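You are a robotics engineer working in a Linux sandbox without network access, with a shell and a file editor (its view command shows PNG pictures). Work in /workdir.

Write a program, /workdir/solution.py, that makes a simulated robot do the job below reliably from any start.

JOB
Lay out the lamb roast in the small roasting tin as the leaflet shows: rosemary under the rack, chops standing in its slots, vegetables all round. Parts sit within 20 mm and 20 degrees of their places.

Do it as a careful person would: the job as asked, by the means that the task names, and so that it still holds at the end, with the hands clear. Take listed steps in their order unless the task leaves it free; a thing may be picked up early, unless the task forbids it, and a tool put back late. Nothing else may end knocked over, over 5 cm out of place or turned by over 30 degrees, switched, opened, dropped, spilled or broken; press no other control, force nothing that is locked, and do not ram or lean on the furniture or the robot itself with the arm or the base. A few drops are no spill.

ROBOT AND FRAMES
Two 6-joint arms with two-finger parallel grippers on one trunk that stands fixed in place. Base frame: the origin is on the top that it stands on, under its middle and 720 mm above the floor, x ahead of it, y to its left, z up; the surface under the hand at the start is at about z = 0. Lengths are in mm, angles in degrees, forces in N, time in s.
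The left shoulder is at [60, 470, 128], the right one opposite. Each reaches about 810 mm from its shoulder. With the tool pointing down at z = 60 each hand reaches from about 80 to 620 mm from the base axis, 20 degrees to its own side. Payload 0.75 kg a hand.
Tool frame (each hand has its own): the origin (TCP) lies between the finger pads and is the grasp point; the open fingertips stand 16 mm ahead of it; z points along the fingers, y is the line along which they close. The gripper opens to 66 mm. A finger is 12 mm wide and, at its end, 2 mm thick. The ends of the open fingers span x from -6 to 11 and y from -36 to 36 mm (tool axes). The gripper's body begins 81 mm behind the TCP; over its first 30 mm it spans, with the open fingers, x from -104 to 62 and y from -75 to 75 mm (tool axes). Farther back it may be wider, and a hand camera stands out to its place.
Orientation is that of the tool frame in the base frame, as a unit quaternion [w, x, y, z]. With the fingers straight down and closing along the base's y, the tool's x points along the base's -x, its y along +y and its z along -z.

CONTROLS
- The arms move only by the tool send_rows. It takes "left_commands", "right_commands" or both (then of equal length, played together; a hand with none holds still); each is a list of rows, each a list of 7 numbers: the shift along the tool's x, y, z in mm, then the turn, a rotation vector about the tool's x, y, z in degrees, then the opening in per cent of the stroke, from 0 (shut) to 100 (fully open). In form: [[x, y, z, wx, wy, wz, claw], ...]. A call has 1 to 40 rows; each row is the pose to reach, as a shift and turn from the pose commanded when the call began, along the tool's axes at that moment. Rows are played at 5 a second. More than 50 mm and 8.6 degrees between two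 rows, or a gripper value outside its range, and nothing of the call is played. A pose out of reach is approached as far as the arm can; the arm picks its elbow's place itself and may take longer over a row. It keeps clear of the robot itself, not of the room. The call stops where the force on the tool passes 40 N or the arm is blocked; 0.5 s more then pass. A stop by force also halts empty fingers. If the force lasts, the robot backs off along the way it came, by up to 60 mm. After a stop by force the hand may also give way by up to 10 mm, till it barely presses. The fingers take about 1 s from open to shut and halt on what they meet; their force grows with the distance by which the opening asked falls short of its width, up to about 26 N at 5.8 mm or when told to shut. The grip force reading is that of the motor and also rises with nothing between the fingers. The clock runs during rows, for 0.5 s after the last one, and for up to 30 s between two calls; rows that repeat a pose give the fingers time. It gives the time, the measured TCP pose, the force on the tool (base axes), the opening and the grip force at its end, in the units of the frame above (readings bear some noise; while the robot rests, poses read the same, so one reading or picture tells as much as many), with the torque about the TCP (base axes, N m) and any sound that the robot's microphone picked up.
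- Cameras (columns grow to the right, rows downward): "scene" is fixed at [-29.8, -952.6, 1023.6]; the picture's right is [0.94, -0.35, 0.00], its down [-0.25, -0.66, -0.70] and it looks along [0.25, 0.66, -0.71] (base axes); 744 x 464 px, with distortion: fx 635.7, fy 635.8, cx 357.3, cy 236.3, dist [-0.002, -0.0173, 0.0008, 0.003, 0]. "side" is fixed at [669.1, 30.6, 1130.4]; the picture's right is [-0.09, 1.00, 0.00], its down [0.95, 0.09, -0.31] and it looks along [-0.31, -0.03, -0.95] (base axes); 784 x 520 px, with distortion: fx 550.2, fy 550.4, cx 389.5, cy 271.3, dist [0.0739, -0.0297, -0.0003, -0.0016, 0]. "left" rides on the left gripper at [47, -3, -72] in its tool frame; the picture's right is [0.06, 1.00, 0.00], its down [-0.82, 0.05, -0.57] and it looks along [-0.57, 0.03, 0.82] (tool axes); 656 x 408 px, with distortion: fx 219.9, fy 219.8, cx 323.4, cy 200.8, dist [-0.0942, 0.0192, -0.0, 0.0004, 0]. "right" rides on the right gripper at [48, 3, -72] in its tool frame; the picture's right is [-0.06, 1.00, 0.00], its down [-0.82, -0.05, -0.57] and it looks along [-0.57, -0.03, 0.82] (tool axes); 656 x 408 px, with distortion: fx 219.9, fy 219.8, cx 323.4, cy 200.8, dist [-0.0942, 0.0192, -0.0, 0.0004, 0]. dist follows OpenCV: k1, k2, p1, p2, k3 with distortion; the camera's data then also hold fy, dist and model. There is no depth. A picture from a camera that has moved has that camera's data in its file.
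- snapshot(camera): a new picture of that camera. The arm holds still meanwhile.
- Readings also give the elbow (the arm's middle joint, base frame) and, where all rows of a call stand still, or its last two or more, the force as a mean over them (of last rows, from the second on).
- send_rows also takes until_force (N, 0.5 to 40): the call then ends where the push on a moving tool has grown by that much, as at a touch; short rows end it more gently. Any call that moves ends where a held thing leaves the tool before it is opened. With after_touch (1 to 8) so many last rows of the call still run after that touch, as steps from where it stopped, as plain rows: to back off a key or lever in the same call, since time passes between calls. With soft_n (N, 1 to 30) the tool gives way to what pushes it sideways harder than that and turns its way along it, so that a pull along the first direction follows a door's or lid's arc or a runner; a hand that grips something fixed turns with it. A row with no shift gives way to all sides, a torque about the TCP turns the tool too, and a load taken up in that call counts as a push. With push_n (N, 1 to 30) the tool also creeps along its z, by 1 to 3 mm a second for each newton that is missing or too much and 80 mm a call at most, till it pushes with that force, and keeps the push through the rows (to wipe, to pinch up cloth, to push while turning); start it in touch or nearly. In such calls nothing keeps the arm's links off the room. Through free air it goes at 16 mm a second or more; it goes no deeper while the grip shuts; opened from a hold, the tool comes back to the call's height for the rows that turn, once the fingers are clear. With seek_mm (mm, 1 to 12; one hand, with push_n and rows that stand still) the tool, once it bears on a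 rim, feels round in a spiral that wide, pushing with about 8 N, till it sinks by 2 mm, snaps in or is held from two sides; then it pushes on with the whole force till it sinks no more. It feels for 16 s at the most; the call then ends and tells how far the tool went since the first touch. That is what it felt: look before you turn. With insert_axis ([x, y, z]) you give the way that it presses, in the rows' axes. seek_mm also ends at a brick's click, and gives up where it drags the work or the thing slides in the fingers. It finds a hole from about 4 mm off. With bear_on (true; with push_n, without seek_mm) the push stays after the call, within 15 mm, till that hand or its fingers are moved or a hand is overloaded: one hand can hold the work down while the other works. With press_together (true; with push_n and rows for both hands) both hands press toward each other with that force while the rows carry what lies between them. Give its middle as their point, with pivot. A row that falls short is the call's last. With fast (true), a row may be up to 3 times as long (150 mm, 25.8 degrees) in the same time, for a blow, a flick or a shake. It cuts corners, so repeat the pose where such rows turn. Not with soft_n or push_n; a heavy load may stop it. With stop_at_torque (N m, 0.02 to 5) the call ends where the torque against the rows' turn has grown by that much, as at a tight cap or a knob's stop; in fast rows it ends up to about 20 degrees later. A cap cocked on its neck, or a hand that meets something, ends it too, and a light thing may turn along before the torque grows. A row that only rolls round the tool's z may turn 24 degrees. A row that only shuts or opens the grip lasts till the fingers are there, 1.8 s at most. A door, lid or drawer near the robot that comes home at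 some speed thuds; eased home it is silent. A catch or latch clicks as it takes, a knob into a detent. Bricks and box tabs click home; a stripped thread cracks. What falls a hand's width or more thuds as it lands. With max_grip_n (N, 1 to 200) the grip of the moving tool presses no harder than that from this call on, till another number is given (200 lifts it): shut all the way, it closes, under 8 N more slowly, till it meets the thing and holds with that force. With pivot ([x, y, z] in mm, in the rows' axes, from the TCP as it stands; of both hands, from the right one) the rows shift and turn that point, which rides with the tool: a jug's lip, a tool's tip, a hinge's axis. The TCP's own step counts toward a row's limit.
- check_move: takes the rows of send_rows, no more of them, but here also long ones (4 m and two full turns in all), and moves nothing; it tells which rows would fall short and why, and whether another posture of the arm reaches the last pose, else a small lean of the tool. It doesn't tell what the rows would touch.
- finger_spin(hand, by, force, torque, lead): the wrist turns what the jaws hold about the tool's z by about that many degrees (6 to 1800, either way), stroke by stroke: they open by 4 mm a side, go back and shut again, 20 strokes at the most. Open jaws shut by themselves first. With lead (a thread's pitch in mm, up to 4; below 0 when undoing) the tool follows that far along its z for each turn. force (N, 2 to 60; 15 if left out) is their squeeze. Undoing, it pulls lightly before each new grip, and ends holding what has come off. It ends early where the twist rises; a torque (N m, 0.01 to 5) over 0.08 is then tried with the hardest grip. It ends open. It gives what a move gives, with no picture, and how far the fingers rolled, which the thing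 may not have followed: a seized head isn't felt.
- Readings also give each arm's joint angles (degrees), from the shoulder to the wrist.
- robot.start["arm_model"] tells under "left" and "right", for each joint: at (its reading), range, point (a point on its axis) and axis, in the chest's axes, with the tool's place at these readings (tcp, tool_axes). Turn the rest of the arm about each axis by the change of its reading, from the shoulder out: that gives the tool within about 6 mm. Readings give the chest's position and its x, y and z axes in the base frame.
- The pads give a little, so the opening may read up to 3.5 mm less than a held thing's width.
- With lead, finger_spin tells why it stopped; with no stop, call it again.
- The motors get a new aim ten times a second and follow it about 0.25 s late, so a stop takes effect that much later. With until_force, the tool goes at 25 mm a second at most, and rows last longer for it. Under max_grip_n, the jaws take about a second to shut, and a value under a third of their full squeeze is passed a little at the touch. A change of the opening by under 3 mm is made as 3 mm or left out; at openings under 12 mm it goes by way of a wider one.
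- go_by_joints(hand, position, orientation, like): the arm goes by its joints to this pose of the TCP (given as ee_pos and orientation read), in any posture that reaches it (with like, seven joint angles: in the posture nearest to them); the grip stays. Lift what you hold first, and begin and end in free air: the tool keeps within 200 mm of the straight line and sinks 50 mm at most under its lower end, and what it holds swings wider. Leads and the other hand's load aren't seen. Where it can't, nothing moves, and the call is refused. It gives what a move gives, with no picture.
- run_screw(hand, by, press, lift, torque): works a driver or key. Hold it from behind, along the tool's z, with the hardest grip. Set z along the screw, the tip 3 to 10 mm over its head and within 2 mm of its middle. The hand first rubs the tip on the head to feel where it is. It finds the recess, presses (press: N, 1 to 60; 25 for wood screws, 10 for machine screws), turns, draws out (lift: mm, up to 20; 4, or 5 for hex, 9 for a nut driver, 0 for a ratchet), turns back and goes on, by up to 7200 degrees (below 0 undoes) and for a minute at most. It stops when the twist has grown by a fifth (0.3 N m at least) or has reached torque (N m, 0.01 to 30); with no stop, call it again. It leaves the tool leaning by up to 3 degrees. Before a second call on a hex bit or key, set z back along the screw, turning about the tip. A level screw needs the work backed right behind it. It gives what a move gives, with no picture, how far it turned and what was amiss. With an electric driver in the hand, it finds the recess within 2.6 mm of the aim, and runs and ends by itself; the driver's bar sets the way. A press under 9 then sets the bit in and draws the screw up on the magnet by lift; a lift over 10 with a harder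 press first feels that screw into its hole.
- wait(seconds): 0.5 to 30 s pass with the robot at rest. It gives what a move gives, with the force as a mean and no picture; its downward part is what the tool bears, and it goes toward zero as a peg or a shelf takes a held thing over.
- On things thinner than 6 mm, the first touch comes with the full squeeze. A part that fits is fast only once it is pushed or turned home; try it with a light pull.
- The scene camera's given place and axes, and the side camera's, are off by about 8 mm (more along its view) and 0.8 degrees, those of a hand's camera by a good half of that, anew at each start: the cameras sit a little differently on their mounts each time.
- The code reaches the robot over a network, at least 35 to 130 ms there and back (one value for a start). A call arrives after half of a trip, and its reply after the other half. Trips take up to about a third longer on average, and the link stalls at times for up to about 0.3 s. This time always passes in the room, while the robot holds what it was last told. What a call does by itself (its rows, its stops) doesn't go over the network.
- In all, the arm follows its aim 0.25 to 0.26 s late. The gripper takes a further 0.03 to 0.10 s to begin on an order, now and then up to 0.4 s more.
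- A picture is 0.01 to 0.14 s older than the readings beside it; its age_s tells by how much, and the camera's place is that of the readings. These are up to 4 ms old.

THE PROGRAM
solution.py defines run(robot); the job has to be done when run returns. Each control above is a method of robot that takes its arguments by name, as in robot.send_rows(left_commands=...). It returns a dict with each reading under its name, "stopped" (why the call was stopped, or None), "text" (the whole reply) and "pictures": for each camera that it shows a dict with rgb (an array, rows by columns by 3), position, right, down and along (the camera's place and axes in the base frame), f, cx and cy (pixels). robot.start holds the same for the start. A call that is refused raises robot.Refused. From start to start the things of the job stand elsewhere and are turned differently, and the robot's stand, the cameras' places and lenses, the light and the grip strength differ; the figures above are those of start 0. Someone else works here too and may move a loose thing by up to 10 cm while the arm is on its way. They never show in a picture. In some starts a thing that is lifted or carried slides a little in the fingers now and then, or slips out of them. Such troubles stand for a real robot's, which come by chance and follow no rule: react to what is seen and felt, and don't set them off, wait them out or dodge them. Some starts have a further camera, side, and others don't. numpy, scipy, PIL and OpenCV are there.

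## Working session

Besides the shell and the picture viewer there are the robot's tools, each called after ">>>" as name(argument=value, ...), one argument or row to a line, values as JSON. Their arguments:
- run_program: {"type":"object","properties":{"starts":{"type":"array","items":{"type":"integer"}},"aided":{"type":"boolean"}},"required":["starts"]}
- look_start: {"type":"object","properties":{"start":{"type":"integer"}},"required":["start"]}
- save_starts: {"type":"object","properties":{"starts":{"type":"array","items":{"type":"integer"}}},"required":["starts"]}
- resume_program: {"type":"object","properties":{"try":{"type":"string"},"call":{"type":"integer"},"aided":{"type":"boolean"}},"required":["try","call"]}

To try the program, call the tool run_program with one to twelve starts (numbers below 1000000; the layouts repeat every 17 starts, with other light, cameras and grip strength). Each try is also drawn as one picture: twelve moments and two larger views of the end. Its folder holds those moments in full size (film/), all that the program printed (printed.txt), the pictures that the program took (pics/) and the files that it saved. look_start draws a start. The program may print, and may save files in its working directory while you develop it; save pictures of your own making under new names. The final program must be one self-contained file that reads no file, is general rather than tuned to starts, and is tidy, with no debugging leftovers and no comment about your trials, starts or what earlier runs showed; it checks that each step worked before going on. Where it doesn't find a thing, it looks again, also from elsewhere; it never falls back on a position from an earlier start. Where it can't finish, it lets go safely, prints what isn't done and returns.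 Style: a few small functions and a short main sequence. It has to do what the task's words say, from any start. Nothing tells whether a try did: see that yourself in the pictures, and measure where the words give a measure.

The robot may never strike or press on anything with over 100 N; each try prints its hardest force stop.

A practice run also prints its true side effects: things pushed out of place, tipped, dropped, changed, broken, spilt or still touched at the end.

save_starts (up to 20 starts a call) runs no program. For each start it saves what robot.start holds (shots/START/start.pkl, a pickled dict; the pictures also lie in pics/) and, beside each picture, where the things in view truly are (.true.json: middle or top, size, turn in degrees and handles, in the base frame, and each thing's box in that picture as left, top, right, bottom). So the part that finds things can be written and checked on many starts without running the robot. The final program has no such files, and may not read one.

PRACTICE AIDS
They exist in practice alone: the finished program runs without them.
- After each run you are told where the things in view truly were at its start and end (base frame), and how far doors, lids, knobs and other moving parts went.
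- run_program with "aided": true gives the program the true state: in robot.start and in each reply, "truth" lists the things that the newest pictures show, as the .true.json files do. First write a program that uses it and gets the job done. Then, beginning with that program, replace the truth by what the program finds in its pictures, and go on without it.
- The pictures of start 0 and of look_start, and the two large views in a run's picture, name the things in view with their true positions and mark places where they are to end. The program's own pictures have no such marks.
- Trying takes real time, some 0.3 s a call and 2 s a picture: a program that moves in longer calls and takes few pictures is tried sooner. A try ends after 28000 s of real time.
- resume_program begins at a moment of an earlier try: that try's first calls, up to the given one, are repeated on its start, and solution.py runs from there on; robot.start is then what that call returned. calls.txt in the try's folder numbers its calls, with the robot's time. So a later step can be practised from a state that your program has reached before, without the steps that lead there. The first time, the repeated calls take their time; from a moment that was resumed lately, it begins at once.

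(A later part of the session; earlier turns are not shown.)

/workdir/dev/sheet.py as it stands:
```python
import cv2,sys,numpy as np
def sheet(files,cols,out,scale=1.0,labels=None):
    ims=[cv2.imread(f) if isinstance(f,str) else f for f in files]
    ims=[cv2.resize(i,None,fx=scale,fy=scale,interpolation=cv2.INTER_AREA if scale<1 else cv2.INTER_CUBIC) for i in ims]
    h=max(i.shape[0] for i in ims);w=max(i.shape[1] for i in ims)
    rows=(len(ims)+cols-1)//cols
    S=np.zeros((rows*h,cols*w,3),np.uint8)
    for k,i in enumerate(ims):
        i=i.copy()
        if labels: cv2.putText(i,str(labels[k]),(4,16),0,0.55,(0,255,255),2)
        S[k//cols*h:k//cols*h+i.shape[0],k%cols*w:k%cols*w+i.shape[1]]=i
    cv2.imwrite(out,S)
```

```bash
cd /workdir/dev; cat src/40_finding* src/50_planning*
```

```text
# ---------------------------------------------------------------- finding the parts

MAP = plane(shift(), 1100, 1100, 10)


def cells(points):
    """Rows and columns of the map at which points lie."""
    return tuple(np.clip(np.round(points[..., axis] / 10).astype(int) + 110, 0, 220) for axis in (Y, X))


def edge_field(image, pitch):
    """Edge strength (0 to 1) as a complex number whose phase is twice the angle across the edge."""
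    soft = cv2.GaussianBlur(np.sqrt(image.astype(np.float32)), (0, 0), max(0.6, 0.5 / pitch))
    slope = (cv2.Sobel(soft, -1, 1, 0) + 1j * cv2.Sobel(soft, -1, 0, 1)) / (8 * pitch)
    energy = (np.abs(slope) ** 2).sum(-1).astype(np.float32)
    doubled = (slope ** 2).sum(-1) / (0.6 * energy + cv2.GaussianBlur(energy, (0, 0), 3 / pitch) + 0.02)
    return np.dstack([doubled.real, doubled.imag]).astype(np.float32)


def hue_match(image, hue, pitch):
    """How well (0 to 1) a kind's hue shows near each pixel; for bare metal, how well any edge does."""
    if hue is None:
        return ndimage.maximum_filter(length(edge_field(image, pitch)), 1 + 2 * round(2.5 / pitch)) / 1.5
    hsv = cv2.cvtColor(image.astype(np.float32), cv2.COLOR_RGB2HSV)
    off = (hsv[..., 0] - hue[0] + 180) % 360 - 180
    match = np.exp(-(off / hue[1]) ** 4) * np.clip(hsv[..., 1] / 0.2 - 0.4, 0, 1)
    return ndimage.maximum_filter(cv2.GaussianBlur(match, (0, 0), 1 / pitch), 1 + 2 * round(2.5 / pitch))


def across(directions):
    """The edge field's value that an edge along each 2-d direction gives."""
    x, y = directions[..., 0], directions[..., 1]
    return np.stack([y * y - x * x, -2 * x * y], -1) / (x * x + y * y + 1e-6)[..., None]


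def belief(kind, edges, colour):
    return edges * np.clip(colour / kind.share, 0, 1) ** 2


def seeds(kind, views, centre, half_x, half_y, count, pitch=2.0):
    """The likeliest poses of a kind in a region, by matching its outline to the views seen from above."""
    found = []
    for support in (0,) if kind in (TIN, RACK) else (0, 12):
        grid = plane(shift(*centre[:2], support + kind.level), half_x, half_y, pitch)
        total, weights = np.zeros(grid.shape, np.float32), np.full(grid.shape[:2], 0.02, np.float32)
        for view in views:
            pixels, quality = view.project(grid)
            image = lookup(view.rgb, pixels)
            quality = ndimage.minimum_filter(quality, 3) ** 2
            total += np.dstack([edge_field(image, pitch), hue_match(image, kind.hue, pitch)]) * quality[..., None]
            weights += quality
        layers = cv2.split(cv2.GaussianBlur(total / weights[..., None], (0, 0), 1))
        size = length(kind.body - kind.body.mean(0)).max()
        yaws = np.arange(0, 360 / kind.symmetry, 15 if kind.symmetry > 4 else 350 / size)
        poses = turn(Z, yaws) @ kind.rest
        scores = []
        for pose in poses:
            real, imaginary, colour = (cv2.filter2D(layer, -1, stamp, borderType=cv2.BORDER_CONSTANT)
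                                       for layer, stamp in zip(layers, template(kind, pose, pitch)))
            scores.append(belief(kind, real + imaginary, colour))
        scores = np.array(scores)
        best, which = scores.max(0), scores.argmax(0)
        peaks = np.argwhere(best == ndimage.maximum_filter(best, 11))
        found += [(best[i, j], shift(*grid[i, j, :2], support) @ poses[which[i, j]]) for i, j in peaks if best[i, j] > 0.02]
    return distinct([pose for _, pose in sorted(found, key=lambda pair: -pair[0])], count)


def distinct(poses, count):
    """The first few of some poses that lie well apart."""
    chosen = []
    for pose in poses:
        if len(chosen) < count and all(length(pose[:2, 3] - other[:2, 3]) > 25 for other in chosen):
            chosen.append(pose)
    return chosen


def template(kind, pose, pitch):
    """What a kind's outline and colour look like from above: three filter kernels."""
    points, directions = apply(pose, kind.edges[:, 0]), kind.edges[:, 1] @ pose[:3, :3].T
    level = np.abs(points[:, Z] - kind.level) < 12
    reach = int((length(points[:, :2]).max() + 15) / pitch)
    stamps = np.zeros((2 * reach + 1, 2 * reach + 1, 3), np.float32)

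    def pixels(spots):
        return tuple(np.round(spots[:, 1::-1] / pitch).astype(int).T + reach)

    np.add.at(stamps[..., :2], pixels(points[level]), across(directions[level]) / level.sum())
    np.add.at(stamps[..., 2], pixels(apply(pose, kind.coloured[:, :3])), kind.coloured[:, 3])
    return cv2.split(stamps)


class Closeup:
    """A view's picture of one part, as a camera aimed straight at it would take it."""

    def __init__(self, view, kind, middle, radius):
        self.pitch = max(0.7, radius / 130)
        sight = middle - view.pose[:3, 3]
        self.distance = length(sight)
        aim = shift(*middle)
        aim[:3, :3] = Rotation.align_vectors([sight], [[0, 0, 1]])[0].as_matrix()
        self.to_camera, self.radius = np.linalg.inv(aim), radius
        pixels, quality = view.project(plane(aim, radius, radius, self.pitch))
        self.image = lookup(view.rgb, pixels)
        seen = ndimage.minimum_filter(quality > 0, 5)
        self.weight = np.minimum(300 / self.distance, 2) ** 2
        self.layers = np.dstack([edge_field(self.image, self.pitch), hue_match(self.image, kind.hue, self.pitch), seen]) * seen[..., None]
        self.layers = self.layers.astype(np.float32)

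    def pixels(self, poses, points):
        local = apply((self.to_camera @ poses).astype(np.float32), points.astype(np.float32))
        return (local[..., :2] / (1 + local[..., 2:] / self.distance) + self.radius) / self.pitch

    def judge(self, kind, poses, blur):
        """For each pose: mean edge agreement, the share of the edges in view, and the same two for the hue."""
        layers = cv2.GaussianBlur(self.layers, (0, 0), blur / self.pitch)
        spots = self.pixels(poses, kind.edges[:, 0])
        wanted = across(self.pixels(poses, kind.edges.sum(1)) - spots)
        if kind.convex:
            angles = np.linspace(0, 2 * np.pi, 32, endpoint=False)
            ways = np.c_[np.cos(angles), np.sin(angles)].astype(np.float32)
            body = self.pixels(poses, kind.body)
            outmost = (ways @ body.transpose(0, 2, 1)).argmax(-1)
            spots = np.concatenate([spots, np.take_along_axis(body, outmost[..., None], 1)], 1)
            wanted = np.concatenate([wanted, np.broadcast_to(-across(ways), (len(poses), 32, 2))], 1)
        edges, hues = lookup(layers, spots), lookup(layers, self.pixels(poses, kind.coloured[:, :3]))
        return np.stack([(edges[..., :2] * wanted).sum(-1).mean(1), edges[..., 3].mean(1),
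                         hues[..., 2] @ kind.coloured[:, 3], hues[..., 3] @ kind.coloured[:, 3].clip(0)])


def best_views(views, points):
    quality = [view.project(np.array([points], float))[1].mean() for view in views]
    return [views[k] for k in np.argsort(quality)[::-1][:6] if quality[k] > 0.03]


def fit(kind, pose, views, spread):
    """Adjust a pose within a spread (shifts and turns in base axes) till the outline suits the views.

    Returns the part there, with the belief that edges and colour give it.
    """
    middle = apply(pose, kind.body).mean(0)
    radius = length(kind.body - kind.body.mean(0)).max() + 3 * spread[0] + 5
    closeups = [Closeup(view, kind, middle, radius) for view in best_views(views, apply(pose, kind.body))]
    if not closeups:
        return Part(kind, pose)
    spread, random = np.array(spread, float), np.random.default_rng(0)
    mean, scatter = np.zeros(6), np.eye(6)
    for blur in np.geomspace(max(1.5, spread[0] / 1.5), 0.7, 12):
        tries = np.r_[[mean], random.multivariate_normal(mean, scatter, 160)]
        poses = shift(*middle) @ nudge(tries * spread) @ shift(*-middle) @ pose
        edges, seen, hue, hue_seen = sum(closeup.weight * closeup.judge(kind, poses, blur) for closeup in closeups)
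        edges, hue = edges / (seen[0] + 0.02), (hue + 0.05 * kind.share) / (hue_seen[0] + 0.05)
        score = edges + 0.3 * kind.share * hue - 0.002 * (tries ** 2).sum(1)
        elite = tries[np.argsort(score)[-16:]]
        mean, scatter = elite.mean(0), 0.75 * np.cov(elite.T) + 0.25 * scatter
    return Part(kind, poses[0], belief(kind, edges[0], hue[0]))


def locate(kind, pose, views):
    """Fit a part that lies flat near a pose. Where that is not convincing, try the poses that it may be taken for."""
    spread = (3, 3, 3, 0, 0, 1.5 if kind is TIN else 5)
    part = fit(kind, pose, views, spread)
    if 0.4 < part.belief / kind.least < 1.7 or kind is SPRIG:
        spread, pose = (spread, part.pose) if kind in (RACK, SPRIG) else ((3, 3, 4, 10, 10, 8), pose)
        others = [fit(kind, pose @ change, views, spread) for change in kind.lookalikes]
        return max([part] + [other for other in others if other.belief > 1.1 * part.belief], key=lambda p: p.belief)
    return part


def standing_seeds(views, spot):
    """The likeliest poses of a standing chop round a spot, of many tried at random."""
    closeups = [Closeup(view, STANDING_CHOP, np.r_[spot[:2], 50], 200) for view in best_views(views, [[*spot[:2], 50]])]
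    x, y, yaw = np.random.uniform([-120, -120, 0], [120, 120, 360], (30000, 3)).T
    poses = shift(spot[X] + x, spot[Y] + y, np.random.choice([0, 0, 12, 24], len(x))) @ turn(Z, yaw)
    scores = []
    for some in np.split(poses, 10):
        edges, seen, *_ = sum((closeup.judge(STANDING_CHOP, some, 2.5) for closeup in closeups), np.zeros((4, 1)))
        scores.append(edges / (seen + 0.5))
    return distinct(poses[np.argsort(-np.concatenate(scores))[:300]], 8)


def find_parts(views, known, spots):
    """The known parts and those that the views show besides, at most as many of each name as the job has.

    A chop can only be standing near one of the spots where the hand has been at work.
    """
    parts = list(known)

    def missing(kind):
        return kind.count > sum(part.kind.name == kind.name for part in parts)

    def free(part):
        return part.kind in (TIN, RACK) or all(
            length((part.middle - other.middle)[:2]) > 22 for other in parts if other.kind not in (TIN, RACK))

    def add(kind, poses):
        for pose in poses:
            if missing(kind) and free(Part(kind, pose)):
                part = locate(kind, pose, views)
                if part.belief > kind.least and free(part):
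                    parts.append(part)

    for kind in filter(missing, KINDS):
        add(kind, seeds(kind, views, (345, -70), 345, 760, kind.count + 5))
    for spot in spots:
        if missing(STANDING_CHOP):
            add(STANDING_CHOP, standing_seeds(views, spot))
    return parts


def bare_ground(views, tin):
    """A map of where the table shows the plain colour which it has round the tin."""
    colour = np.full(MAP.shape, 1e-9)
    for view in views:
        pixels, quality = view.project(MAP)
        colour += lookup(cv2.blur(view.rgb, (5, 5)), pixels) * quality[..., None] ** 3
    tint = colour / colour.sum(-1, keepdims=True)
    beyond = (np.abs(apply(np.linalg.inv(tin.pose), MAP)[..., :2]) - [177, 137]).max(-1)
    plain = np.median(tint[(beyond > 0) & (beyond < 100)], 0)
    for _ in range(4):
        bare = (length(tint - plain) < 0.04) & (MAP[..., X] > 40)
        nearby = ndimage.gaussian_filter(tint * bare[..., None], (8, 8, 0)) + 1e-3 * plain
        plain = nearby / nearby.sum(-1, keepdims=True)
    return bare


# ---------------------------------------------------------------- planning

DETOUR = 4                                  # the cost of setting a part down on its way
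LOOKOUT, HOVER = 120, 65                    # heights over a grasp from which the hand camera looks
RAISE = np.array([0, -1, 0, 0, 0, 0])       # joint change that swings a whole arm up
FINGER = [(x, outer - radius, z, radius) for z, outer, radius, xs in (
    (15, 2, 1, (0, 7)), (8, 5.5, 2.5, (-2, 8)), (0, 9, 4.5, (-4, 7)), (-10, 13.5, 6, (-7, 8)),
    (-25, 20, 8, (-10, 10)), (-48, 27, 10, (-17, 0, 17)), (-65, 25, 10, (-12, 12))) for x in xs]
GRIPPER = ([(x, y, -88, 17) for x in (-10, 6) for y in range(-60, 61, 20)] + [(53, 0, -83, 17), (-50, 0, -122, 30)]
           + [(-88, y, -122, 33) for y in (-8, 8)] + [(0, 0, z, 48) for z in (-140, -175, -210)])
BASE = [(np.sqrt(131 ** 2 - (z - 20) ** 2), z) for z in range(5, 135, 10)] + [(70, z) for z in range(140, 200, 15)]
MAST = [(60, 20), (55, 45)] + [(50, z) for z in range(60, 400, 20)]
ROBOT_BODY = np.concatenate([ring(radius, radius, radius, z, 10)[:, 0] + [x, y, 0]
                             for x, y, profile in ((60, 470, BASE), (60, -470, BASE), (0, 0, MAST)) for radius, z in profile])


def hand(gap):
    """The hand as spheres (x, y, z, radius) in the tool frame."""
    finger = np.array(FINGER) + [0, gap / 2, 0, 0]
    return np.r_[finger, finger * [1, -1, 1, 1], GRIPPER]


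def above(pose, height):
    """The tool pose that lies higher by so much, along a way that passes between the fingers."""
    way = np.eye(3)[Z] - pose[..., Z, Y, None] * pose[..., :3, Y]
    return shift(*np.moveaxis(height * way, -1, 0)) @ pose


def lean(pose):
    """By how much a tool pose is off pointing straight down."""
    return np.degrees(np.arccos(np.clip(-pose[..., Z, Z], -1, 1)))


def extent(mask):
    """How far inside a map's mask each cell lies."""
    return 10 * ndimage.distance_transform_edt(mask)


class Room:
    """What a hand has to keep clear of: the parts, the robot, the leaflet and strange things.

    Ground that is neither bare nor among the parts counts as a strange thing, the taller the wider it is.
    """

    def __init__(self, parts, bare, visited, shunned):
        self.bare, self.shunned = bare, shunned
        self.things = cKDTree(np.concatenate([part.points for part in parts] + [ROBOT_BODY]))
        outline = cv2.convexHull(np.transpose(cells(visited)[::-1]).astype(np.int32))
        strange = ~bare & (extent(cv2.fillConvexPoly(np.ones(bare.shape, np.uint8), outline, 0)) > 30)
        self.aside, self.tall = (extent(~strange) - 5).clip(0), (extent(strange) - 30).clip(60, 200)
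        leaflet = (MAP[..., X] - LEAFLET[X, 3]) * LEAFLET[Z, X] / LEAFLET[X, X] * (np.abs(MAP[..., Y] + 70) < 370)
        self.ground = (leaflet - 20).clip(-20, 200)

    def clearance(self, poses, spheres, floor=0):
        centres = apply(poses, spheres[:, :3])
        height, at = centres[..., Z], cells(centres)
        gaps = (self.things.query(centres, distance_upper_bound=70)[0], height - self.ground[at].clip(floor),
                np.hypot(self.aside[at], (height - self.tall[at]).clip(0)))
        return (np.min(gaps, 0) - spheres[:, 3]).min(-1)

    def free_spots(self, kind):
        """Poses on bare ground between the arms at which a part can be set down on its way."""
        margin = extent(self.bare)
        spots = MAP[(np.abs(MAP[..., Y]) < 380) & (MAP[..., X] < 560) & (length(MAP) > 110) & (margin > 20)]
        spots = spots[np.random.randint(len(spots), size=6000)]
        poses = shift(*spots.T) @ turn(Z, np.random.uniform(0, 360, len(spots))) @ kind.rest
        points = apply(poses, kind.body[::4])
        leeway = np.minimum(self.things.query(points, distance_upper_bound=20)[0], margin[cells(points)] - 6)
        leeway = leeway.min(1).clip(max=14)
        count = np.clip((leeway == 14).sum(), 40, 200 if kind.symmetry < 4 else 60)
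        return poses[np.argsort(-leeway, kind="stable")[:count]]


def grasp_costs(arm, room, kind, poses, gap):
    """How awkward each grasp is on a part at each pose, by reach, clearance and lean: (pose, grasp, turn)."""
    tools = poses[:, None, None] @ kind.turns @ kind.grasps[:, None]
    joints = np.stack([arm.joints_for(above(tools, height)) for height in (0, kind.hover)])
    slack = np.minimum(joints - LOWEST, HIGHEST - joints).min((0, -1))
    usable = (slack > -1) & (lean(tools) < 63) & (np.abs(tools[..., Z, Y]) < 0.8)
    floors = np.broadcast_to(apply(poses, kind.body)[..., Z].min(1)[:, None, None], usable.shape)[usable, None]
    clear = np.min([room.clearance(above(tools[usable], height), hand(gap), floors - 5) for height in (0, 20)], 0)
    costs = np.full(usable.shape, np.inf)
    costs[usable] = np.exp((3 - slack[usable]) / 2) + np.exp((2 - clear) / 1.5) + (lean(tools[usable]) / 40) ** 2
    for failed in room.shunned:
        costs += 6 * (np.abs((tools - failed) * [30, 30, 30, 1]).max((-1, -2)) < 8)
    return costs


@dataclass
class Move:
    arm: object
    part: Part
    take: np.ndarray        # the tool's pose in the frame of the part as it lies
    target: np.ndarray      # where the part is to be set down
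    put: np.ndarray         # the tool's pose in that frame
    cost: float


def plan_move(arms, room, part, goal):
    """The best way to bring a part to its goal, or else to a spot from which it can be brought there.

    A leg is some targets and the cost of all that follows a grasp, by arm, target, grasp and turn.
    """
    def costs(kind, poses, gap):
        return np.array([grasp_costs(arm, room, kind, poses, gap) for arm in arms])

    def leg_before(next_leg, resting):
        spots = room.free_spots(resting)
        onward = costs(resting, spots, resting.opening).min(-1) + next_leg[1].min((1, 3))[:, None]
        doubtful = sum(length((spots - failed)[:, :2, 3]) < 100 for failed in room.shunned)
        return spots, costs(kind, spots, kind.release) + (DETOUR + onward.min((0, 2)) + 2 * doubtful)[:, None, None]

    def move_for(targets, put):
        total = take.min(-1) + put.min(-1)
        arm, target, grasp = np.unravel_index(total.argmin(), total.shape)
        ends = [kind.turns[table[grasp].argmin()] @ kind.grasps[grasp] for table in (take[arm, 0], put[arm, target])]
        return Move(arms[arm], part, ends[0], targets[target], ends[1], total.min())

    kind, upright = part.kind, part.kind.upright or part.kind
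    take = costs(kind, part.pose[None], kind.opening)
    leeway = np.array([(0, 0), (5, 0), (-5, 0), (0, 5), (0, -5)][:5 if kind.convex else 1])
    goals = goal @ shift(*leeway.T)
    leg = goals, costs(upright, goals, upright.release) + length(leeway)[:, None, None] / 10
    moves = [] if kind.upright else [move_for(*leg)]
    for detours, resting in enumerate(dict.fromkeys([upright, kind]), 1):
        if all(move.cost > (2 * detours - 1) * DETOUR for move in moves):
            leg = leg_before(leg, resting)
            moves.append(move_for(*leg))
    return min(moves, key=lambda move: move.cost)


def plan_vantage(arm, room, part, grasp):
    """Joint angles from which the camera looks down on a part, from the side and turned much as for a grasp."""
    axis = np.cross(grasp[:3, Z], [0, 0, -1])
    for share, side in itertools.product((1, 0.7, 0.4, 0), (90, -90, 50, -50, 0)):
        righted = nudge(np.r_[0, 0, 0, share * lean(grasp) * axis / (length(axis) + 1e-9)]) @ shift(*-grasp[:3, 3]) @ grasp
        vantage = shift(*part.middle) @ righted @ shift(-27, side, -165)
        joints = arm.joints_for(vantage)
        if np.all((joints > LOWEST) & (joints < HIGHEST)) and room.clearance(vantage, hand(STROKE)) > 20:
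            return joints
    return lifted(arm, grasp, LOOKOUT)


def lifted(arm, pose, height):
    """Joint angles that hold the tool so much above a pose: straight up as far as the arm reaches, then swung up."""
    rises = np.linspace(0, height, 9)
    joints = arm.joints_for(above(pose, rises[:, None]))
    reached = max(0, np.cumprod(np.all((joints > LOWEST + 2) & (joints < HIGHEST - 2), -1)).sum() - 1)
    radius = length((pose[:3, 3] - SHOULDER[arm.side])[:2])
    return np.clip(joints[reached] + RAISE * np.degrees((height - rises[reached]) / max(radius, 250)), LOWEST, HIGHEST)


def plan_route(arm, room, end, spheres):
    """Joint angles to pass on the way to an end: the hand rises no more than it needs to clear everything."""
    def cost(route):
        path = np.concatenate([np.linspace(a, b, count) for a, b, count in zip(route, route[1:], (5, 30, 5))])
        clear = room.clearance(true_tool(arm.side, path, arm.flaws), spheres)
        return np.exp((25 - clear) / 6).mean() + np.abs(np.diff(route, axis=0)).max(1).sum() / 300

    ups = [[lifted(arm, true_tool(arm.side, joints, arm.flaws), height) for height in (0, 40, 80, 130, 200)]
           + [np.clip(joints + 30 * RAISE, LOWEST, HIGHEST)] for joints in (arm.joints, end)]
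    return min(([arm.joints, first, second, end] for first, second in itertools.product(*ups)), key=cost)[1:]
```

```bash
cd /workdir/dev; cat src/60_arm* src/70_job* src/debug.py; cat load.py t_ph.py
```

```text
# ---------------------------------------------------------------- the arms

STROKE = 66
EMPTY = 3                       # fingers that shut closer than this hold nothing
TOUCH = 7                       # more upward force than the joints' friction accounts for
PARK = np.array([0, -25, 100, 0, 105, 0])


class Setback(Exception):
    """A step did not go as planned: what went wrong, and at which pose of the hand or a part."""


class Arm:
    """One arm with its gripper and camera. Rows are reckoned from the readings, which makes up for the joints' lag."""

    def __init__(self, robot, side):
        self.robot, self.side, self.reading = robot, side, robot.start
        self.flaws, self.gains, self.opening = np.zeros(15), np.ones(3), STROKE
        self.holds = False

    @property
    def joints(self):
        return np.delete(self.reading[f"{self.side}_joint angles"], 2)

    @property
    def pose(self):
        return true_tool(self.side, self.joints, self.flaws)

    @property
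    def gap(self):
        return self.reading[f"{self.side}_finger_gap"]

    @property
    def load(self):
        return self.reading[f"{self.side}_force"][Z]

    def joints_for(self, pose):
        return inverse(self.side, shift(*-self.flaws[12:]) @ pose) - self.flaws[:6]

    def send(self, steps, **options):
        """Play rows with the present opening; tells whether they ran to their end."""
        rows = [[*step, 100 * self.opening / STROKE] for step in np.asarray(steps, float).tolist()]
        self.reading = self.robot.send_rows(**{f"{self.side}_commands": rows}, **options)
        if self.gap < EMPTY or "left the tool" in (self.reading["stopped"] or ""):
            self.holds = False
        return not self.reading["stopped"]

    def rows(self, route, stride):
        """Poses to read on the way through joint angles, a stride apart at most, with two more to come to rest."""
        path = [self.joints]
        for end in route:
            fine = forward(self.side, np.linspace(path[-1], end, 21))
            steps = step_between(fine[:-1], fine[1:])
            count = 20 * max(length(steps[:, :3]).max(), 5 * length(steps[:, 3:]).max()) / stride
            path += list(np.linspace(path[-1], end, int(count) + 2)[1:])
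        return forward(self.side, np.array(path + path[-1:] * 2))

    def swing(self, *route, stride=40):
        poses = self.rows(route, stride)
        for first in range(0, len(poses) - 1, 40):
            if not self.send(step_between(poses[first], poses[first + 1:first + 41])):
                raise Setback(f"the {self.side} arm was {self.reading['stopped']}", self.pose)

    def feel(self, joints):
        """Take one small step down; tells whether the hand bears on something."""
        poses = self.rows([joints], 12)
        return not self.send(step_between(poses[0], poses[1:-1][:40])) or self.load > TOUCH

    def grip(self, opening, force=200):
        self.opening = opening
        self.holds = not opening
        self.send(np.zeros((1, 6)), max_grip_n=force)

    def look(self):
        picture = self.robot.snapshot(camera=self.side)["pictures"][self.side]
        view = View(self.side, self.joints, picture, self.flaws)
        view.rgb = (view.rgb * self.gains).astype(np.uint8)
        if self.gap < 60:
            view.clear = CLEAR * (np.arange(len(CLEAR)) < 145)[:, None].astype(np.uint8)
        return view


# ---------------------------------------------------------------- keeping track of the table

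SURVEY = np.array([[54, 28, 46, 9, 100, 128], [31, 37, 29, 5, 116, 77], [55, 7, 76, 6, 111, -74],
                   [68, -18, 114, -42, 64, -80], [50, 9, 81, -38, 102, -110], [19, -23, 114, -27, 66, -150],
                   [-15, 17, 63, 5, 95, 138], [-34, 15, 67, 10, 83, 152], [-44, -30, 113, 3, 85, 93],
                   [-22, -21, 108, 2, 112, -18], [14, 22, 47, 0, 105, 0]])
FLOOR = shift(z=2.5)
LAYOUT = ([(SPRIG, FLOOR @ shift(0, y)) for y in (-14, 16)] + [(RACK, FLOOR)]
          + [(STANDING_CHOP, shift(x, 0, 24.5)) for x in (62, 31, 0, -31, -62)]
          + [(POTATO, FLOOR @ shift(x, y)) for x in (-122, 122) for y in (-80, 80)]
          + [(TOMATO, FLOOR @ shift(x, y)) for x in (-61, 61) for y in (-80, 80)]
          + [(PEPPER, FLOOR @ shift(0, y) @ turn(Z, 45)) for y in (-80, 80)]
          + [(ONION, FLOOR @ shift(x, 0)) for x in (-122, 122)])


def survey(arms):
    """Picture the whole table with both hand cameras, calibrate the arms by it and return the views."""
    views = []
    arms[1].swing(PARK)
    for arm in arms:
        for joints in SURVEY:
            arm.swing(joints)
            views.append(arm.look())
        arm.swing(PARK)
    flaws = calibrate(views)
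    for arm in arms:
        own = [view for view in views if view.side == arm.side]
        arm.flaws, arm.gains = flaws[arm.side], white_balance(own)
        for view in own:
            view.rgb = (view.rgb * arm.gains).astype(np.uint8)
    return views


def nearest_turn(kind, pose, other):
    """Of the poses that look the same, the one that is turned most like another."""
    return max(pose @ kind.turns, key=lambda turned: turned[:3, X] @ other[:3, X])


def lies_over(part, base):
    local, size = apply(np.linalg.inv(base.pose), part.middle[None])[0], base.kind.body.max(0)
    return part is not base and np.all(np.abs(local[:2]) < size[:2])


class Table:
    """Where the parts are, and how to get about among them."""

    def __init__(self, arms, views):
        self.arms, self.stations, self.parts, self.shunned = arms, views, find_parts(views, [], []), []
        tin = self.one(TIN)
        tin.pose = min(tin.pose @ TIN.turns, key=lambda pose: min(
            length((pose @ shift(0, -80))[:3, 3] - shoulder) for shoulder in SHOULDER.values()))
        self.bare = bare_ground(views, tin)
        self.visited = np.concatenate([part.points for part in self.parts])
        self.doubted = []

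    def all(self, kind):
        return [part for part in self.parts if part.kind.name == kind.name]

    def one(self, kind):
        return self.all(kind)[0]

    def room(self, without=None):
        return Room([part for part in self.parts if part is not without], self.bare, self.visited, self.shunned)

    def goal(self, kind, place):
        tin = self.one(TIN).pose
        if kind is STANDING_CHOP and self.all(RACK):
            return nearest_turn(RACK, self.one(RACK).pose, tin) @ place
        return tin @ place

    def sits(self, part, kind, place):
        if part.kind is not kind:
            return False
        goal = self.goal(kind, place)
        step = step_between(goal, nearest_turn(kind, part.pose, goal))
        return length(step[:3]) < 12 and length(step[3:]) < 13

    def open_places(self):
        return [(kind, place) for kind, place in LAYOUT if not any(self.sits(part, kind, place) for part in self.parts)]

    def loose(self, kind):
        return [part for part in self.all(kind) if not any(self.sits(part, *entry) for entry in LAYOUT)]

    def travel(self, arm, joints, held=None):
        """Bring an arm to joint angles, clear of everything; the other arm makes way first."""
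        for other in self.arms:
            if other is not arm and np.abs(other.joints - PARK).max() > 8:
                other.swing(*plan_route(other, self.room(), PARK, hand(STROKE)))
        spheres = hand(max(arm.gap, arm.opening))
        if held:
            load = apply(np.linalg.inv(arm.pose), held.points[::max(1, len(held.points) // 40)])
            spheres = np.r_[spheres, np.c_[load, np.zeros(len(load))]]
        arm.swing(*plan_route(arm, self.room(held), joints, spheres))

    def look_at(self, arm, part, grasp):
        self.travel(arm, plan_vantage(arm, self.room(), part, part.pose @ grasp))
        return arm.look()

    def refit(self, part, views, share, held=None):
        """The part as new views show it near its known pose; None where they show less than a share of that spot."""
        screens = [other.points for other in self.parts if other is not part and (
            other is held or other.kind is STANDING_CHOP is not part.kind)]
        views = [view.without(screens) for view in views]
        if np.any([view.project(part.points[None])[1] > 0.1 for view in views], 0).mean() < share:
            return None
        found = fit(part.kind, part.pose, views, (3, 3, 1.2, 0, 0, part.kind.play))
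        log("  see", part.kind.name, "%.2f" % found.belief, step_between(part.pose, found.pose)[[0, 1, 2, 5]], "at", found.pose[:3, 3])
        return found

    def confirm(self, part, views, held=None):
        """Correct a part's pose by new views. If they do not show it there, that is a setback, once."""
        found = self.refit(part, views, 0.1 if part.kind is TIN else 0.2, held)
        if not found:
            return
        if found.belief > part.kind.least * 0.7 and part.kind is not TIN:
            part.pose = found.pose
        elif found.belief < part.kind.least * (0.3 if part.kind is TIN else 0.55) and part not in self.doubted:
            self.doubted.append(part)
            raise Setback(f"the {part.kind.name} is not where it was", shift(*part.middle))

    def look_round(self, spot=None):
        """Look at a spot from several sides, or at the whole table, and bring the knowledge up to date."""
        stations, views = self.stations, []
        if spot is not None:
            around = plane(shift(*spot[:2], 20), 100, 100, 50)
            stations = sorted(stations, key=lambda view: -view.project(around)[1].clip(0, 1).mean())[:5]
        for arm in sorted(self.arms, key=lambda arm: -np.abs(arm.joints - PARK).max()):
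            for station in self.stations:
                if station.side == arm.side and station in stations:
                    self.travel(arm, station.joints + np.random.uniform(-1, 1, 6) * [4, 0, 0, 4, 0, 10])
                    views.append(arm.look())
        self.update(views)

    def update(self, views):
        for part in sorted(self.parts, key=lambda part: part.kind is not TIN):
            if part.kind is SPRIG and any(lies_over(part, rack) for rack in self.all(RACK)):
                continue
            found = self.refit(part, views, 0.5 if part.kind in (TIN, RACK) else 0.9)
            if found and found.belief > part.kind.least * 0.75:
                part.pose = found.pose
            elif found and part.kind is TIN:
                self.follow_tin(part, views)
            elif found:
                self.parts.remove(part)
        self.parts = find_parts(views, self.parts, [pose[:3, 3] for pose in self.shunned[::-1][:3]])
        self.visited = np.concatenate([self.visited] + [part.points for part in self.parts])
        log("  known", " ".join(part.kind.name[:2] for part in self.parts))

    def follow_tin(self, tin, views):
        """Find the tin where it has been pushed to; what is in it has gone along."""
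        found = max((locate(TIN, pose, views) for pose in seeds(TIN, views, tin.middle, 330, 330, 3)),
                    key=lambda part: part.belief, default=tin)
        if found.belief > TIN.least * 0.75:
            push = nearest_turn(TIN, found.pose, tin.pose) @ np.linalg.inv(tin.pose)
            for part in [part for part in self.parts if lies_over(part, tin)] + [tin]:
                part.pose = push @ part.pose


# ---------------------------------------------------------------- moving the parts

def descend(arm, pose, overshoot):
    """Come down to a pose in small steps, as far as a touch. Returns the miss, in which a sideways one counts double."""
    for height in 53, 44, 35, 26, 17, 10, 5, 1, -2, -6:
        if height >= -overshoot and arm.feel(lifted(arm, pose, height)):
            break
    log("  down", arm.reading[arm.side + "_force"][Z], (arm.pose - pose)[:3, 3], step_between(pose, arm.pose)[3:])
    return length((arm.pose - pose)[:3, 3] * [2, 2, 1])


def ease(arm):
    """Take the hand's weight off what it has touched."""
    for _ in range(4):
        if arm.load > TOUCH / 2:
            arm.send([step_between(arm.pose, above(arm.pose, 2.5))] * 2)


def rise(arm, height):
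    arm.swing(*(lifted(arm, arm.pose, share * height) for share in (0.3, 0.6, 1)), stride=20)


def take(table, move):
    """Pick a part up and return the tool's pose in the part's frame."""
    arm, part = move.arm, move.part
    views = [table.look_at(arm, part, move.take)]
    table.confirm(part, views)
    table.travel(arm, lifted(arm, part.pose @ move.take, HOVER))
    table.confirm(part, views + [arm.look()])
    arm.opening, aim = part.kind.opening, part.pose @ move.take
    if descend(arm, aim, 2 if part.kind is SPRIG else -1) > 13:
        raise Setback(f"the fingers did not get round the {part.kind.name}", aim)
    if arm.load > TOUCH:
        ease(arm)
        log("  eased", arm.load, (arm.pose - aim)[:3, 3])
    arm.grip(0, part.kind.force)
    for _ in range(4):
        if arm.gap > part.kind.width:
            log("  ease", arm.gap)
            arm.send([step_between(arm.pose, above(arm.pose, 3))] * 6)
    log("  gap", arm.gap, arm.reading[arm.side + "_grasp_force"])
    if not arm.holds or arm.gap > part.kind.width:
        raise Setback(f"the fingers did not close on the {part.kind.name}", aim)
    part.pose = shift(*step_between(aim, arm.pose)[Y] * aim[:3, Y]) @ part.pose
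    return np.linalg.inv(part.pose) @ arm.pose


def put(table, move, grasp, target):
    """Carry the held part to a target and let go of it there. In the tin it goes by what the camera sees below."""
    arm, part = move.arm, move.part
    base = table.one(RACK if part.kind is STANDING_CHOP else TIN)
    place = np.linalg.inv(base.pose) @ target
    rise(arm, HOVER)
    for height in LOOKOUT, HOVER:
        if not arm.holds:
            raise Setback(f"the {part.kind.name} slipped", arm.pose)
        part.pose = arm.pose @ np.linalg.inv(grasp)
        if height == LOOKOUT:
            table.travel(arm, lifted(arm, target @ grasp, height), part)
        else:
            arm.swing(lifted(arm, target @ grasp, height), stride=20)
        part.pose = arm.pose @ np.linalg.inv(grasp)
        if lies_over(Part(part.kind, target), base) and (height == LOOKOUT or base.kind is RACK):
            table.confirm(base, [arm.look()], part)
            target = base.pose @ place
    log("  gap", arm.gap)
    if descend(arm, target @ grasp, 6) > 15 or not arm.holds:
        raise Setback(f"the {part.kind.name} did not get down to its place", target @ grasp)
    arm.grip(part.kind.release)
    part.pose = target
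    if part.kind.upright and target[Z, Z] > 0.9:
        part.kind = part.kind.upright


def transfer(table, move):
    """Move one part and check it. If it cannot be put where it is meant to go, it is put back."""
    arm, part = move.arm, move.part
    try:
        grasp, origin = take(table, move), part.pose
        try:
            put(table, move, grasp, move.target @ move.put @ np.linalg.inv(move.take))
        except Setback:
            if arm.holds:
                put(table, move, grasp, origin)
            raise
    finally:
        if not arm.opening:
            table.parts.remove(part)
            arm.grip(part.kind.release)
        if arm.opening < STROKE:
            rise(arm, HOVER + 10)
            arm.opening = STROKE
    if lies_over(part, table.one(TIN)):
        views = [table.look_at(arm, part, grasp)]
        table.confirm(table.one(TIN), views)
        table.confirm(part, views)
    table.doubted.clear()


def next_move(table, kind, place):
    parts = table.loose(kind)
    parts = [part for part in parts if part.kind is STANDING_CHOP] or parts
    return min((plan_move(table.arms, table.room(part), part, table.goal(kind, place)) for part in parts),
               key=lambda move: move.cost)


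def run(robot):
    arms = [Arm(robot, side) for side in SHOULDER]
    table = Table(arms, survey(arms))
    checked, searches, setbacks = False, 0, 0
    for _ in range(60):
        places = table.open_places()
        try:
            if places and not table.loose(places[0][0]) and searches < 2:
                searches += 1
                table.look_round()
                continue
            places = [(kind, place) for kind, place in places if table.loose(kind)]
            if places:
                move = next_move(table, *places[0])
                log(move.part.kind.name, move.arm.side, "%.1f" % move.cost, move.part.middle, "->", move.target[:3, 3], "lean %.0f %.0f" % (lean(move.part.pose @ move.take), lean(move.target @ move.put)))
                checked = False
                transfer(table, move)
            elif checked:
                break
            else:
                table.look_round(table.one(TIN).middle)
                checked = True
        except Setback as setback:
            print(setback.args[0][:90])
            log("SETBACK", setback.args[0][:150])
            setbacks += 1
            if setbacks > 12:
                break
            table.shunned.append(setback.args[1])
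            table.look_round(setback.args[1][:3, 3])
    for arm in arms:
        table.travel(arm, PARK)
    print("open:", [kind.name for kind, _ in table.open_places()])


import pickle as _pickle, time as _time, traceback as _tb
np.set_printoptions(precision=1, suppress=True, linewidth=200)
_LINES = []
def log(*a):
    _LINES.append("%d " % len(_LOG.log) + " ".join(str(x) for x in a))
class _Log:
    def __init__(s, robot):
        s.r = robot; s.start = robot.start; s.Refused = robot.Refused; s.log = [("start", {}, s.strip(robot.start))]
    def strip(s, o):
        return {k: ({c: {a: b for a, b in p.items() if a != "rgb"} for c, p in v.items()} if k == "pictures" else v) for k, v in o.items()}
    def __getattr__(s, name):
        def call(**kw):
            o = getattr(s.r, name)(**kw); s.log.append((name, kw, s.strip(o))); return o
        return call
_run = run
_STATE = {}
_table_init = Table.__init__
def _init(self, arms, views):
    _table_init(self, arms, views); _STATE["table"] = self
    _STATE["dump"] = dict(flaws={a.side: a.flaws for a in arms}, gains={a.side: a.gains for a in arms}, bare=self.bare, first=[(p.kind.name, p.pose, p.belief) for p in self.parts], poses=[v.pose for v in views])
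    log("found", " ".join("%s%.0f" % (p.kind.name[:2], 100 * p.belief) for p in self.parts))
Table.__init__ = _init
def run(robot):
    global _LOG
    _LOG = r = _Log(robot); t = _time.process_time()
    try: _run(r)
    except Exception: print(_tb.format_exc()[-900:])
    finally:
        if _STATE: _pickle.dump(dict(_STATE["dump"], last=[(p.kind.name, p.pose, p.belief) for p in _STATE["table"].parts]), open("state.pkl", "wb"))
        _pickle.dump(r.log, open("log.pkl", "wb")); open("lines.txt", "w").write("\n".join(_LINES) + "\n"); print("calls", len(r.log), "cpu", round(_time.process_time() - t))
import pickle,sys,time,os
os.environ['OMP_NUM_THREADS']='1';os.environ['OPENBLAS_NUM_THREADS']='1'
import glob
for _f in sorted(glob.glob('/workdir/dev/src/[0-9]*.py')): exec(compile(open(_f).read(),_f,'exec'))
from sheet import sheet
np.set_printoptions(precision=2,suppress=True,linewidth=200)
def load(run):
    log=pickle.load(open(f'/workdir/runs/{run}/log.pkl','rb'));V=[];truth={};files=[f for f in sorted(glob.glob(f'/workdir/runs/{run}/pics/*.png'),key=lambda f:int(f.split('/')[-1].split('_')[0])) if '/000_' not in f]
    for k,(name,kw,o) in enumerate(log):
        if 'left_ee_pos' in o: last=o
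        for t in o.get('truth',[]): truth[t['name'],tuple(t['centre'])]=t
        if name=='snapshot':
            side=kw['camera'];p=dict(o['pictures'][side],rgb=cv2.imread(files[len(V)])[...,::-1].copy())
            V.append((side,np.delete(last.get(side+'_joint angles',[0]*7),2),p,k))
    return log,V,list(truth.values())
def show(ims,cols,scale=1,labels=None): sheet([np.ascontiguousarray(i[...,::-1]) if i.ndim==3 else cv2.cvtColor(i,cv2.COLOR_GRAY2BGR) for i in ims],cols,'/workdir/view/a.png',scale,labels)
def calibrated(st):
    log,V,truth=load(f'008_start{st}');fl,poses,P=pickle.load(open(f'/workdir/dev/cal{st}.pkl','rb'))
    views=[View(s,q,p,fl[s]) for s,q,p,k in V]
    for v,p in zip(views,poses): v.pose=p
    for side in SHOULDER:
        own=[v for v in views if v.side==side];g=white_balance(own)
        for v in own: v.rgb=(v.rgb*g).astype('u1')
    return views,truth,P
def ortho(views,grid,pw=4):
    A=np.zeros(grid.shape);W=np.zeros(grid.shape[:2])+1e-30
    for v in views:
        px,w=v.project(grid);w=w**pw;A+=lookup(v.rgb,px)*w[...,None];W+=w
    return (A/W[...,None]).astype('u1')
def crop(v,c,half=42,pitch=.4):
    c=np.array(c,float);w=c-v.pose[:3,3];w/=length(w);r=np.cross(w,[0,0,1.]);r/=length(r);P=shift(*c);P[:3,:3]=np.c_[r,np.cross(w,r),w]
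    g=plane(P,half,half,pitch);px,q=v.project(g);return cv2.remap(v.rgb,px.astype('f4'),None,cv2.INTER_CUBIC),P,np.degrees(np.arccos(-w[2]))
def best(views,c,n):
    q=np.array([v.project(np.array([[c]],float))[1][0,0] for v in views]);return [views[i] for i in np.argsort(-q)[:n] if q[i]>0]
def overlay(kind,pose,views,n=2,size=200):
    out=[];mid=apply(pose,kind.body).mean(0);r=length(kind.body-kind.body.mean(0)).max()+10
    q=[v.project(apply(pose,kind.body)[None])[1].mean() for v in views]
    for k in np.argsort(q)[::-1][:n]:
        c=Closeup(views[k],kind,mid,r);s=size/c.image.shape[0];im=cv2.resize(c.image,(size,size),interpolation=cv2.INTER_CUBIC)
        P=c.pixels(pose,kind.edges[:,0])
        for p in P: cv2.circle(im,tuple(int(round(a)) for a in ((p+.5)*s-.5)*4),3,(0,255,255),-1,shift=2)
        if kind.convex: cv2.polylines(im,[cv2.convexHull((((c.pixels(pose,kind.body)+.5)*s-.5)*4).round().astype('i4'))],True,(255,0,255),1,shift=2)
        out.append(im)
    return out
def yaw(p): return np.degrees(np.arctan2(p[1,0],p[0,0]))
def tilt(p): return np.degrees(np.arccos(np.clip(p[2,2],-1,1)))
def runviews(run,ks):
    """calibrated views of a run by log number (number of the snapshot call)"""
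    log=pickle.load(open(f'/workdir/runs/{run}/log.pkl','rb'));S=pickle.load(open(f'/workdir/runs/{run}/state.pkl','rb'))
    files=[f for f in sorted(glob.glob(f'/workdir/runs/{run}/pics/*.png'),key=lambda f:int(f.split('/')[-1].split('_')[0])) if '/000_' not in f];n=0;out={}
    for k,(name,kw,o) in enumerate(log):
        if 'left_ee_pos' in o: last=o
        if name=='snapshot':
            if ks is None or k in ks:
                side=kw['camera'];p=dict(o['pictures'][side],rgb=cv2.imread(files[n])[...,::-1].copy())
                v=View(side,np.delete(last[side+'_joint angles'],2),p,S['flaws'][side]);v.rgb=(v.rgb*S['gains'][side]).astype('u1');v.gap=last[side+'_finger_gap'];v.truth=o.get('truth',[]);v.k=k
                if v.gap<60: v.clear=CLEAR*(np.arange(len(CLEAR))<145)[:,None].astype('u1')
                out[k]=v
            n+=1
    return out,log,S
def standing_cases(run):
    """(views, pose at release) for each pick of a standing chop, the pose from the truth corrected by the tin's offset"""
    L=[l.split() for l in open(f'/workdir/runs/{run}/lines.txt')];out=[]
    for i,l in enumerate(L):
        if l[1]=='chop' and ' '.join(l).split(']')[0].split()[-1].startswith(('40.','39.','41.')): out.append([int(L[i+j][0])-1 for j in (1,2) if L[i+j][1]=='see'])
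    return out
exec(open('load.py').read())
def evidence(part,views):
    k=part.kind;m=part.middle;r=length(k.body-k.body.mean(0)).max()+14;o=[]
    for v in best_views(views,part.points):
        c=Closeup(v,k,m,r);e,s,h,hs=c.judge(k,part.pose[None],.7)[:,0];o.append('w%.1f s%.1f e%.2f h%.1f/%.1f'%(c.weight,s,e/(s+1e-6),h,hs))
    return ' | '.join(o)
for run,ks in (('017_start66',(732,745,759,772,786)),('017_start58',(774,980,993,1007))):
    V,log,S=runviews(run,None)
    for k in ks:
        vs=[V[j] for j in V if k-12<j<k];T=np.array([t['centre'] for v in V.values() if abs(v.k-k)<200 for t in v.truth if t['name']=='lamb chop'])
        for kind,P in ((CHOP,seeds(CHOP,vs,(345,-70),345,760,8)),(TURNED_CHOP,seeds(TURNED_CHOP,vs,(345,-70),345,760,8)),(STANDING_CHOP,standing_seeds(vs,(400,0))+standing_seeds(vs,(500,450)))):
            for p in P:
                f=locate(kind,p,vs)
                if f.belief>kind.least and length((T-f.middle)[:,:2]).min()>25: print(run[-2:],k,'standing' if kind is STANDING_CHOP else 'lying',f.middle.round(),'%.2f'%f.belief,evidence(f,vs),flush=True)
```

```bash
cd /workdir/dev; grep -n -B7 "SETBACK" ../runs/017_start61/lines.txt | cut -c1-170; echo; grep -n -B7 "SETBACK the tomato" ../runs/017_start58/lines.txt | cut -c1-170; cat calls.py lines.py tr.py
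```

```text
208-722   see tomato 0.87 [ 0.  -0.3 -0.2  0.2] at [ 171.2 -290.9    0.5]
209-729   down 7.9 [ 0.1 -0.5  4.5] [-0.   0.4 -0.2]
210-730   eased 0.6 [-0.3 -1.1  4.5]
211-731   gap 45.6 3.7
212-734   see tin 0.48 [ 3.5 13.7 -1.9  2.4] at [348.2 -58.9  -3.1]
213-735   gap 45.6
214-745   down 4.4 [-0.6 -0.6 -8.6] [-0.3 -0.1 -0.2]
215:747 SETBACK the tomato did not get down to its place

352-941   see tomato 0.88 [ 0.6 -0.2  0.8  1.2] at [ 505.5 -552.4   12.9]
353-943   see tomato 0.92 [ 0.1  0.5 -0.  -0.8] at [ 505.7 -551.9   12.9]
354-951   down 3.4 [-0.8 -0.1  1.3] [-0.1  0.   0.1]
355-952   gap 45.0 4.7
356-956   see tin 0.21 [ 7.3  7.3 -0.6 -2.3] at [ 359.9 -138.3   -0.7]
357-957   gap 45.0
358-966   down 1.0 [ 0.4  0.2 -3.1] [0.  0.2 0.2]
359:968 SETBACK the tomato did not get down to its place
# python calls.py run ranges : brief list of calls
import pickle,sys,numpy as np
log=pickle.load(open(f'/workdir/runs/{sys.argv[1]}/log.pkl','rb'))
want=[tuple(map(int,(r+'-'+r).split('-')[:2])) for r in sys.argv[2].split(',')]
for k,(n,kw,o) in enumerate(log):
    if any(a<=k<=b for a,b in want) and n=='send_rows':
        s=[x[:-9] for x in kw if x.endswith('_commands')][0];R=kw[s+'_commands']
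        print(k,s[0],len(R),np.round(R[-1],0).astype(int).tolist(),{a:b for a,b in kw.items() if 'comm' not in a} or '','p',o[s+'_ee_pos'],'F',o[s+'_force'],'g',o[s+'_finger_gap'],o[s+'_grasp_force'],'t',o['clock'],(o.get('stopped') or '')[:110])
# python lines.py run first last [a] : log lines, without the look-round refits unless 'a'
import sys,re,collections
L=open(f'/workdir/runs/{sys.argv[1]}/lines.txt').read().split('\n')[:-1];a,b=int(sys.argv[2]),int(sys.argv[3]);mode=(sys.argv[4:] or [''])[0]
known={l.split()[0] for l in L if 'known' in l}
for l in L:
    k=l.split()[0]
    if a<=int(k)<=b and (mode=='a' or not(k in known and ' see ' in l)) and not (mode=='s' and ' see ' in l): print(re.sub(r'\[ ','[',re.sub(' +',' ',l)))
# python tr.py run first last name-filter : changes of the truth and tool poses by call
import pickle,sys
log=pickle.load(open(f'/workdir/runs/{sys.argv[1]}/log.pkl','rb'));a,b=int(sys.argv[2]),int(sys.argv[3]);old=set()
for k,(n,kw,o) in enumerate(log):
    cur={(t['name'].split()[-1][:4],*[int(c) for c in t['centre']],int(t['yaw']),t.get('tilt')) for t in o.get('truth',[]) if any(w in t['name'] for w in sys.argv[4:])}
    new=cur-old;old|=cur
    if a<=k<=b and (new or (o.get('stopped') and 'as was asked' not in o['stopped'])):
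        s=[x[:-9] for x in kw if x.endswith('_commands')]
        print(k,*((s[0][0],[round(x) for x in o[s[0]+'_ee_pos']],o[s[0]+'_finger_gap']) if s else ()),*sorted(new),(o.get('stopped') or '')[15:70].replace('hand): the force on the tool changed by as much as w',''))
```

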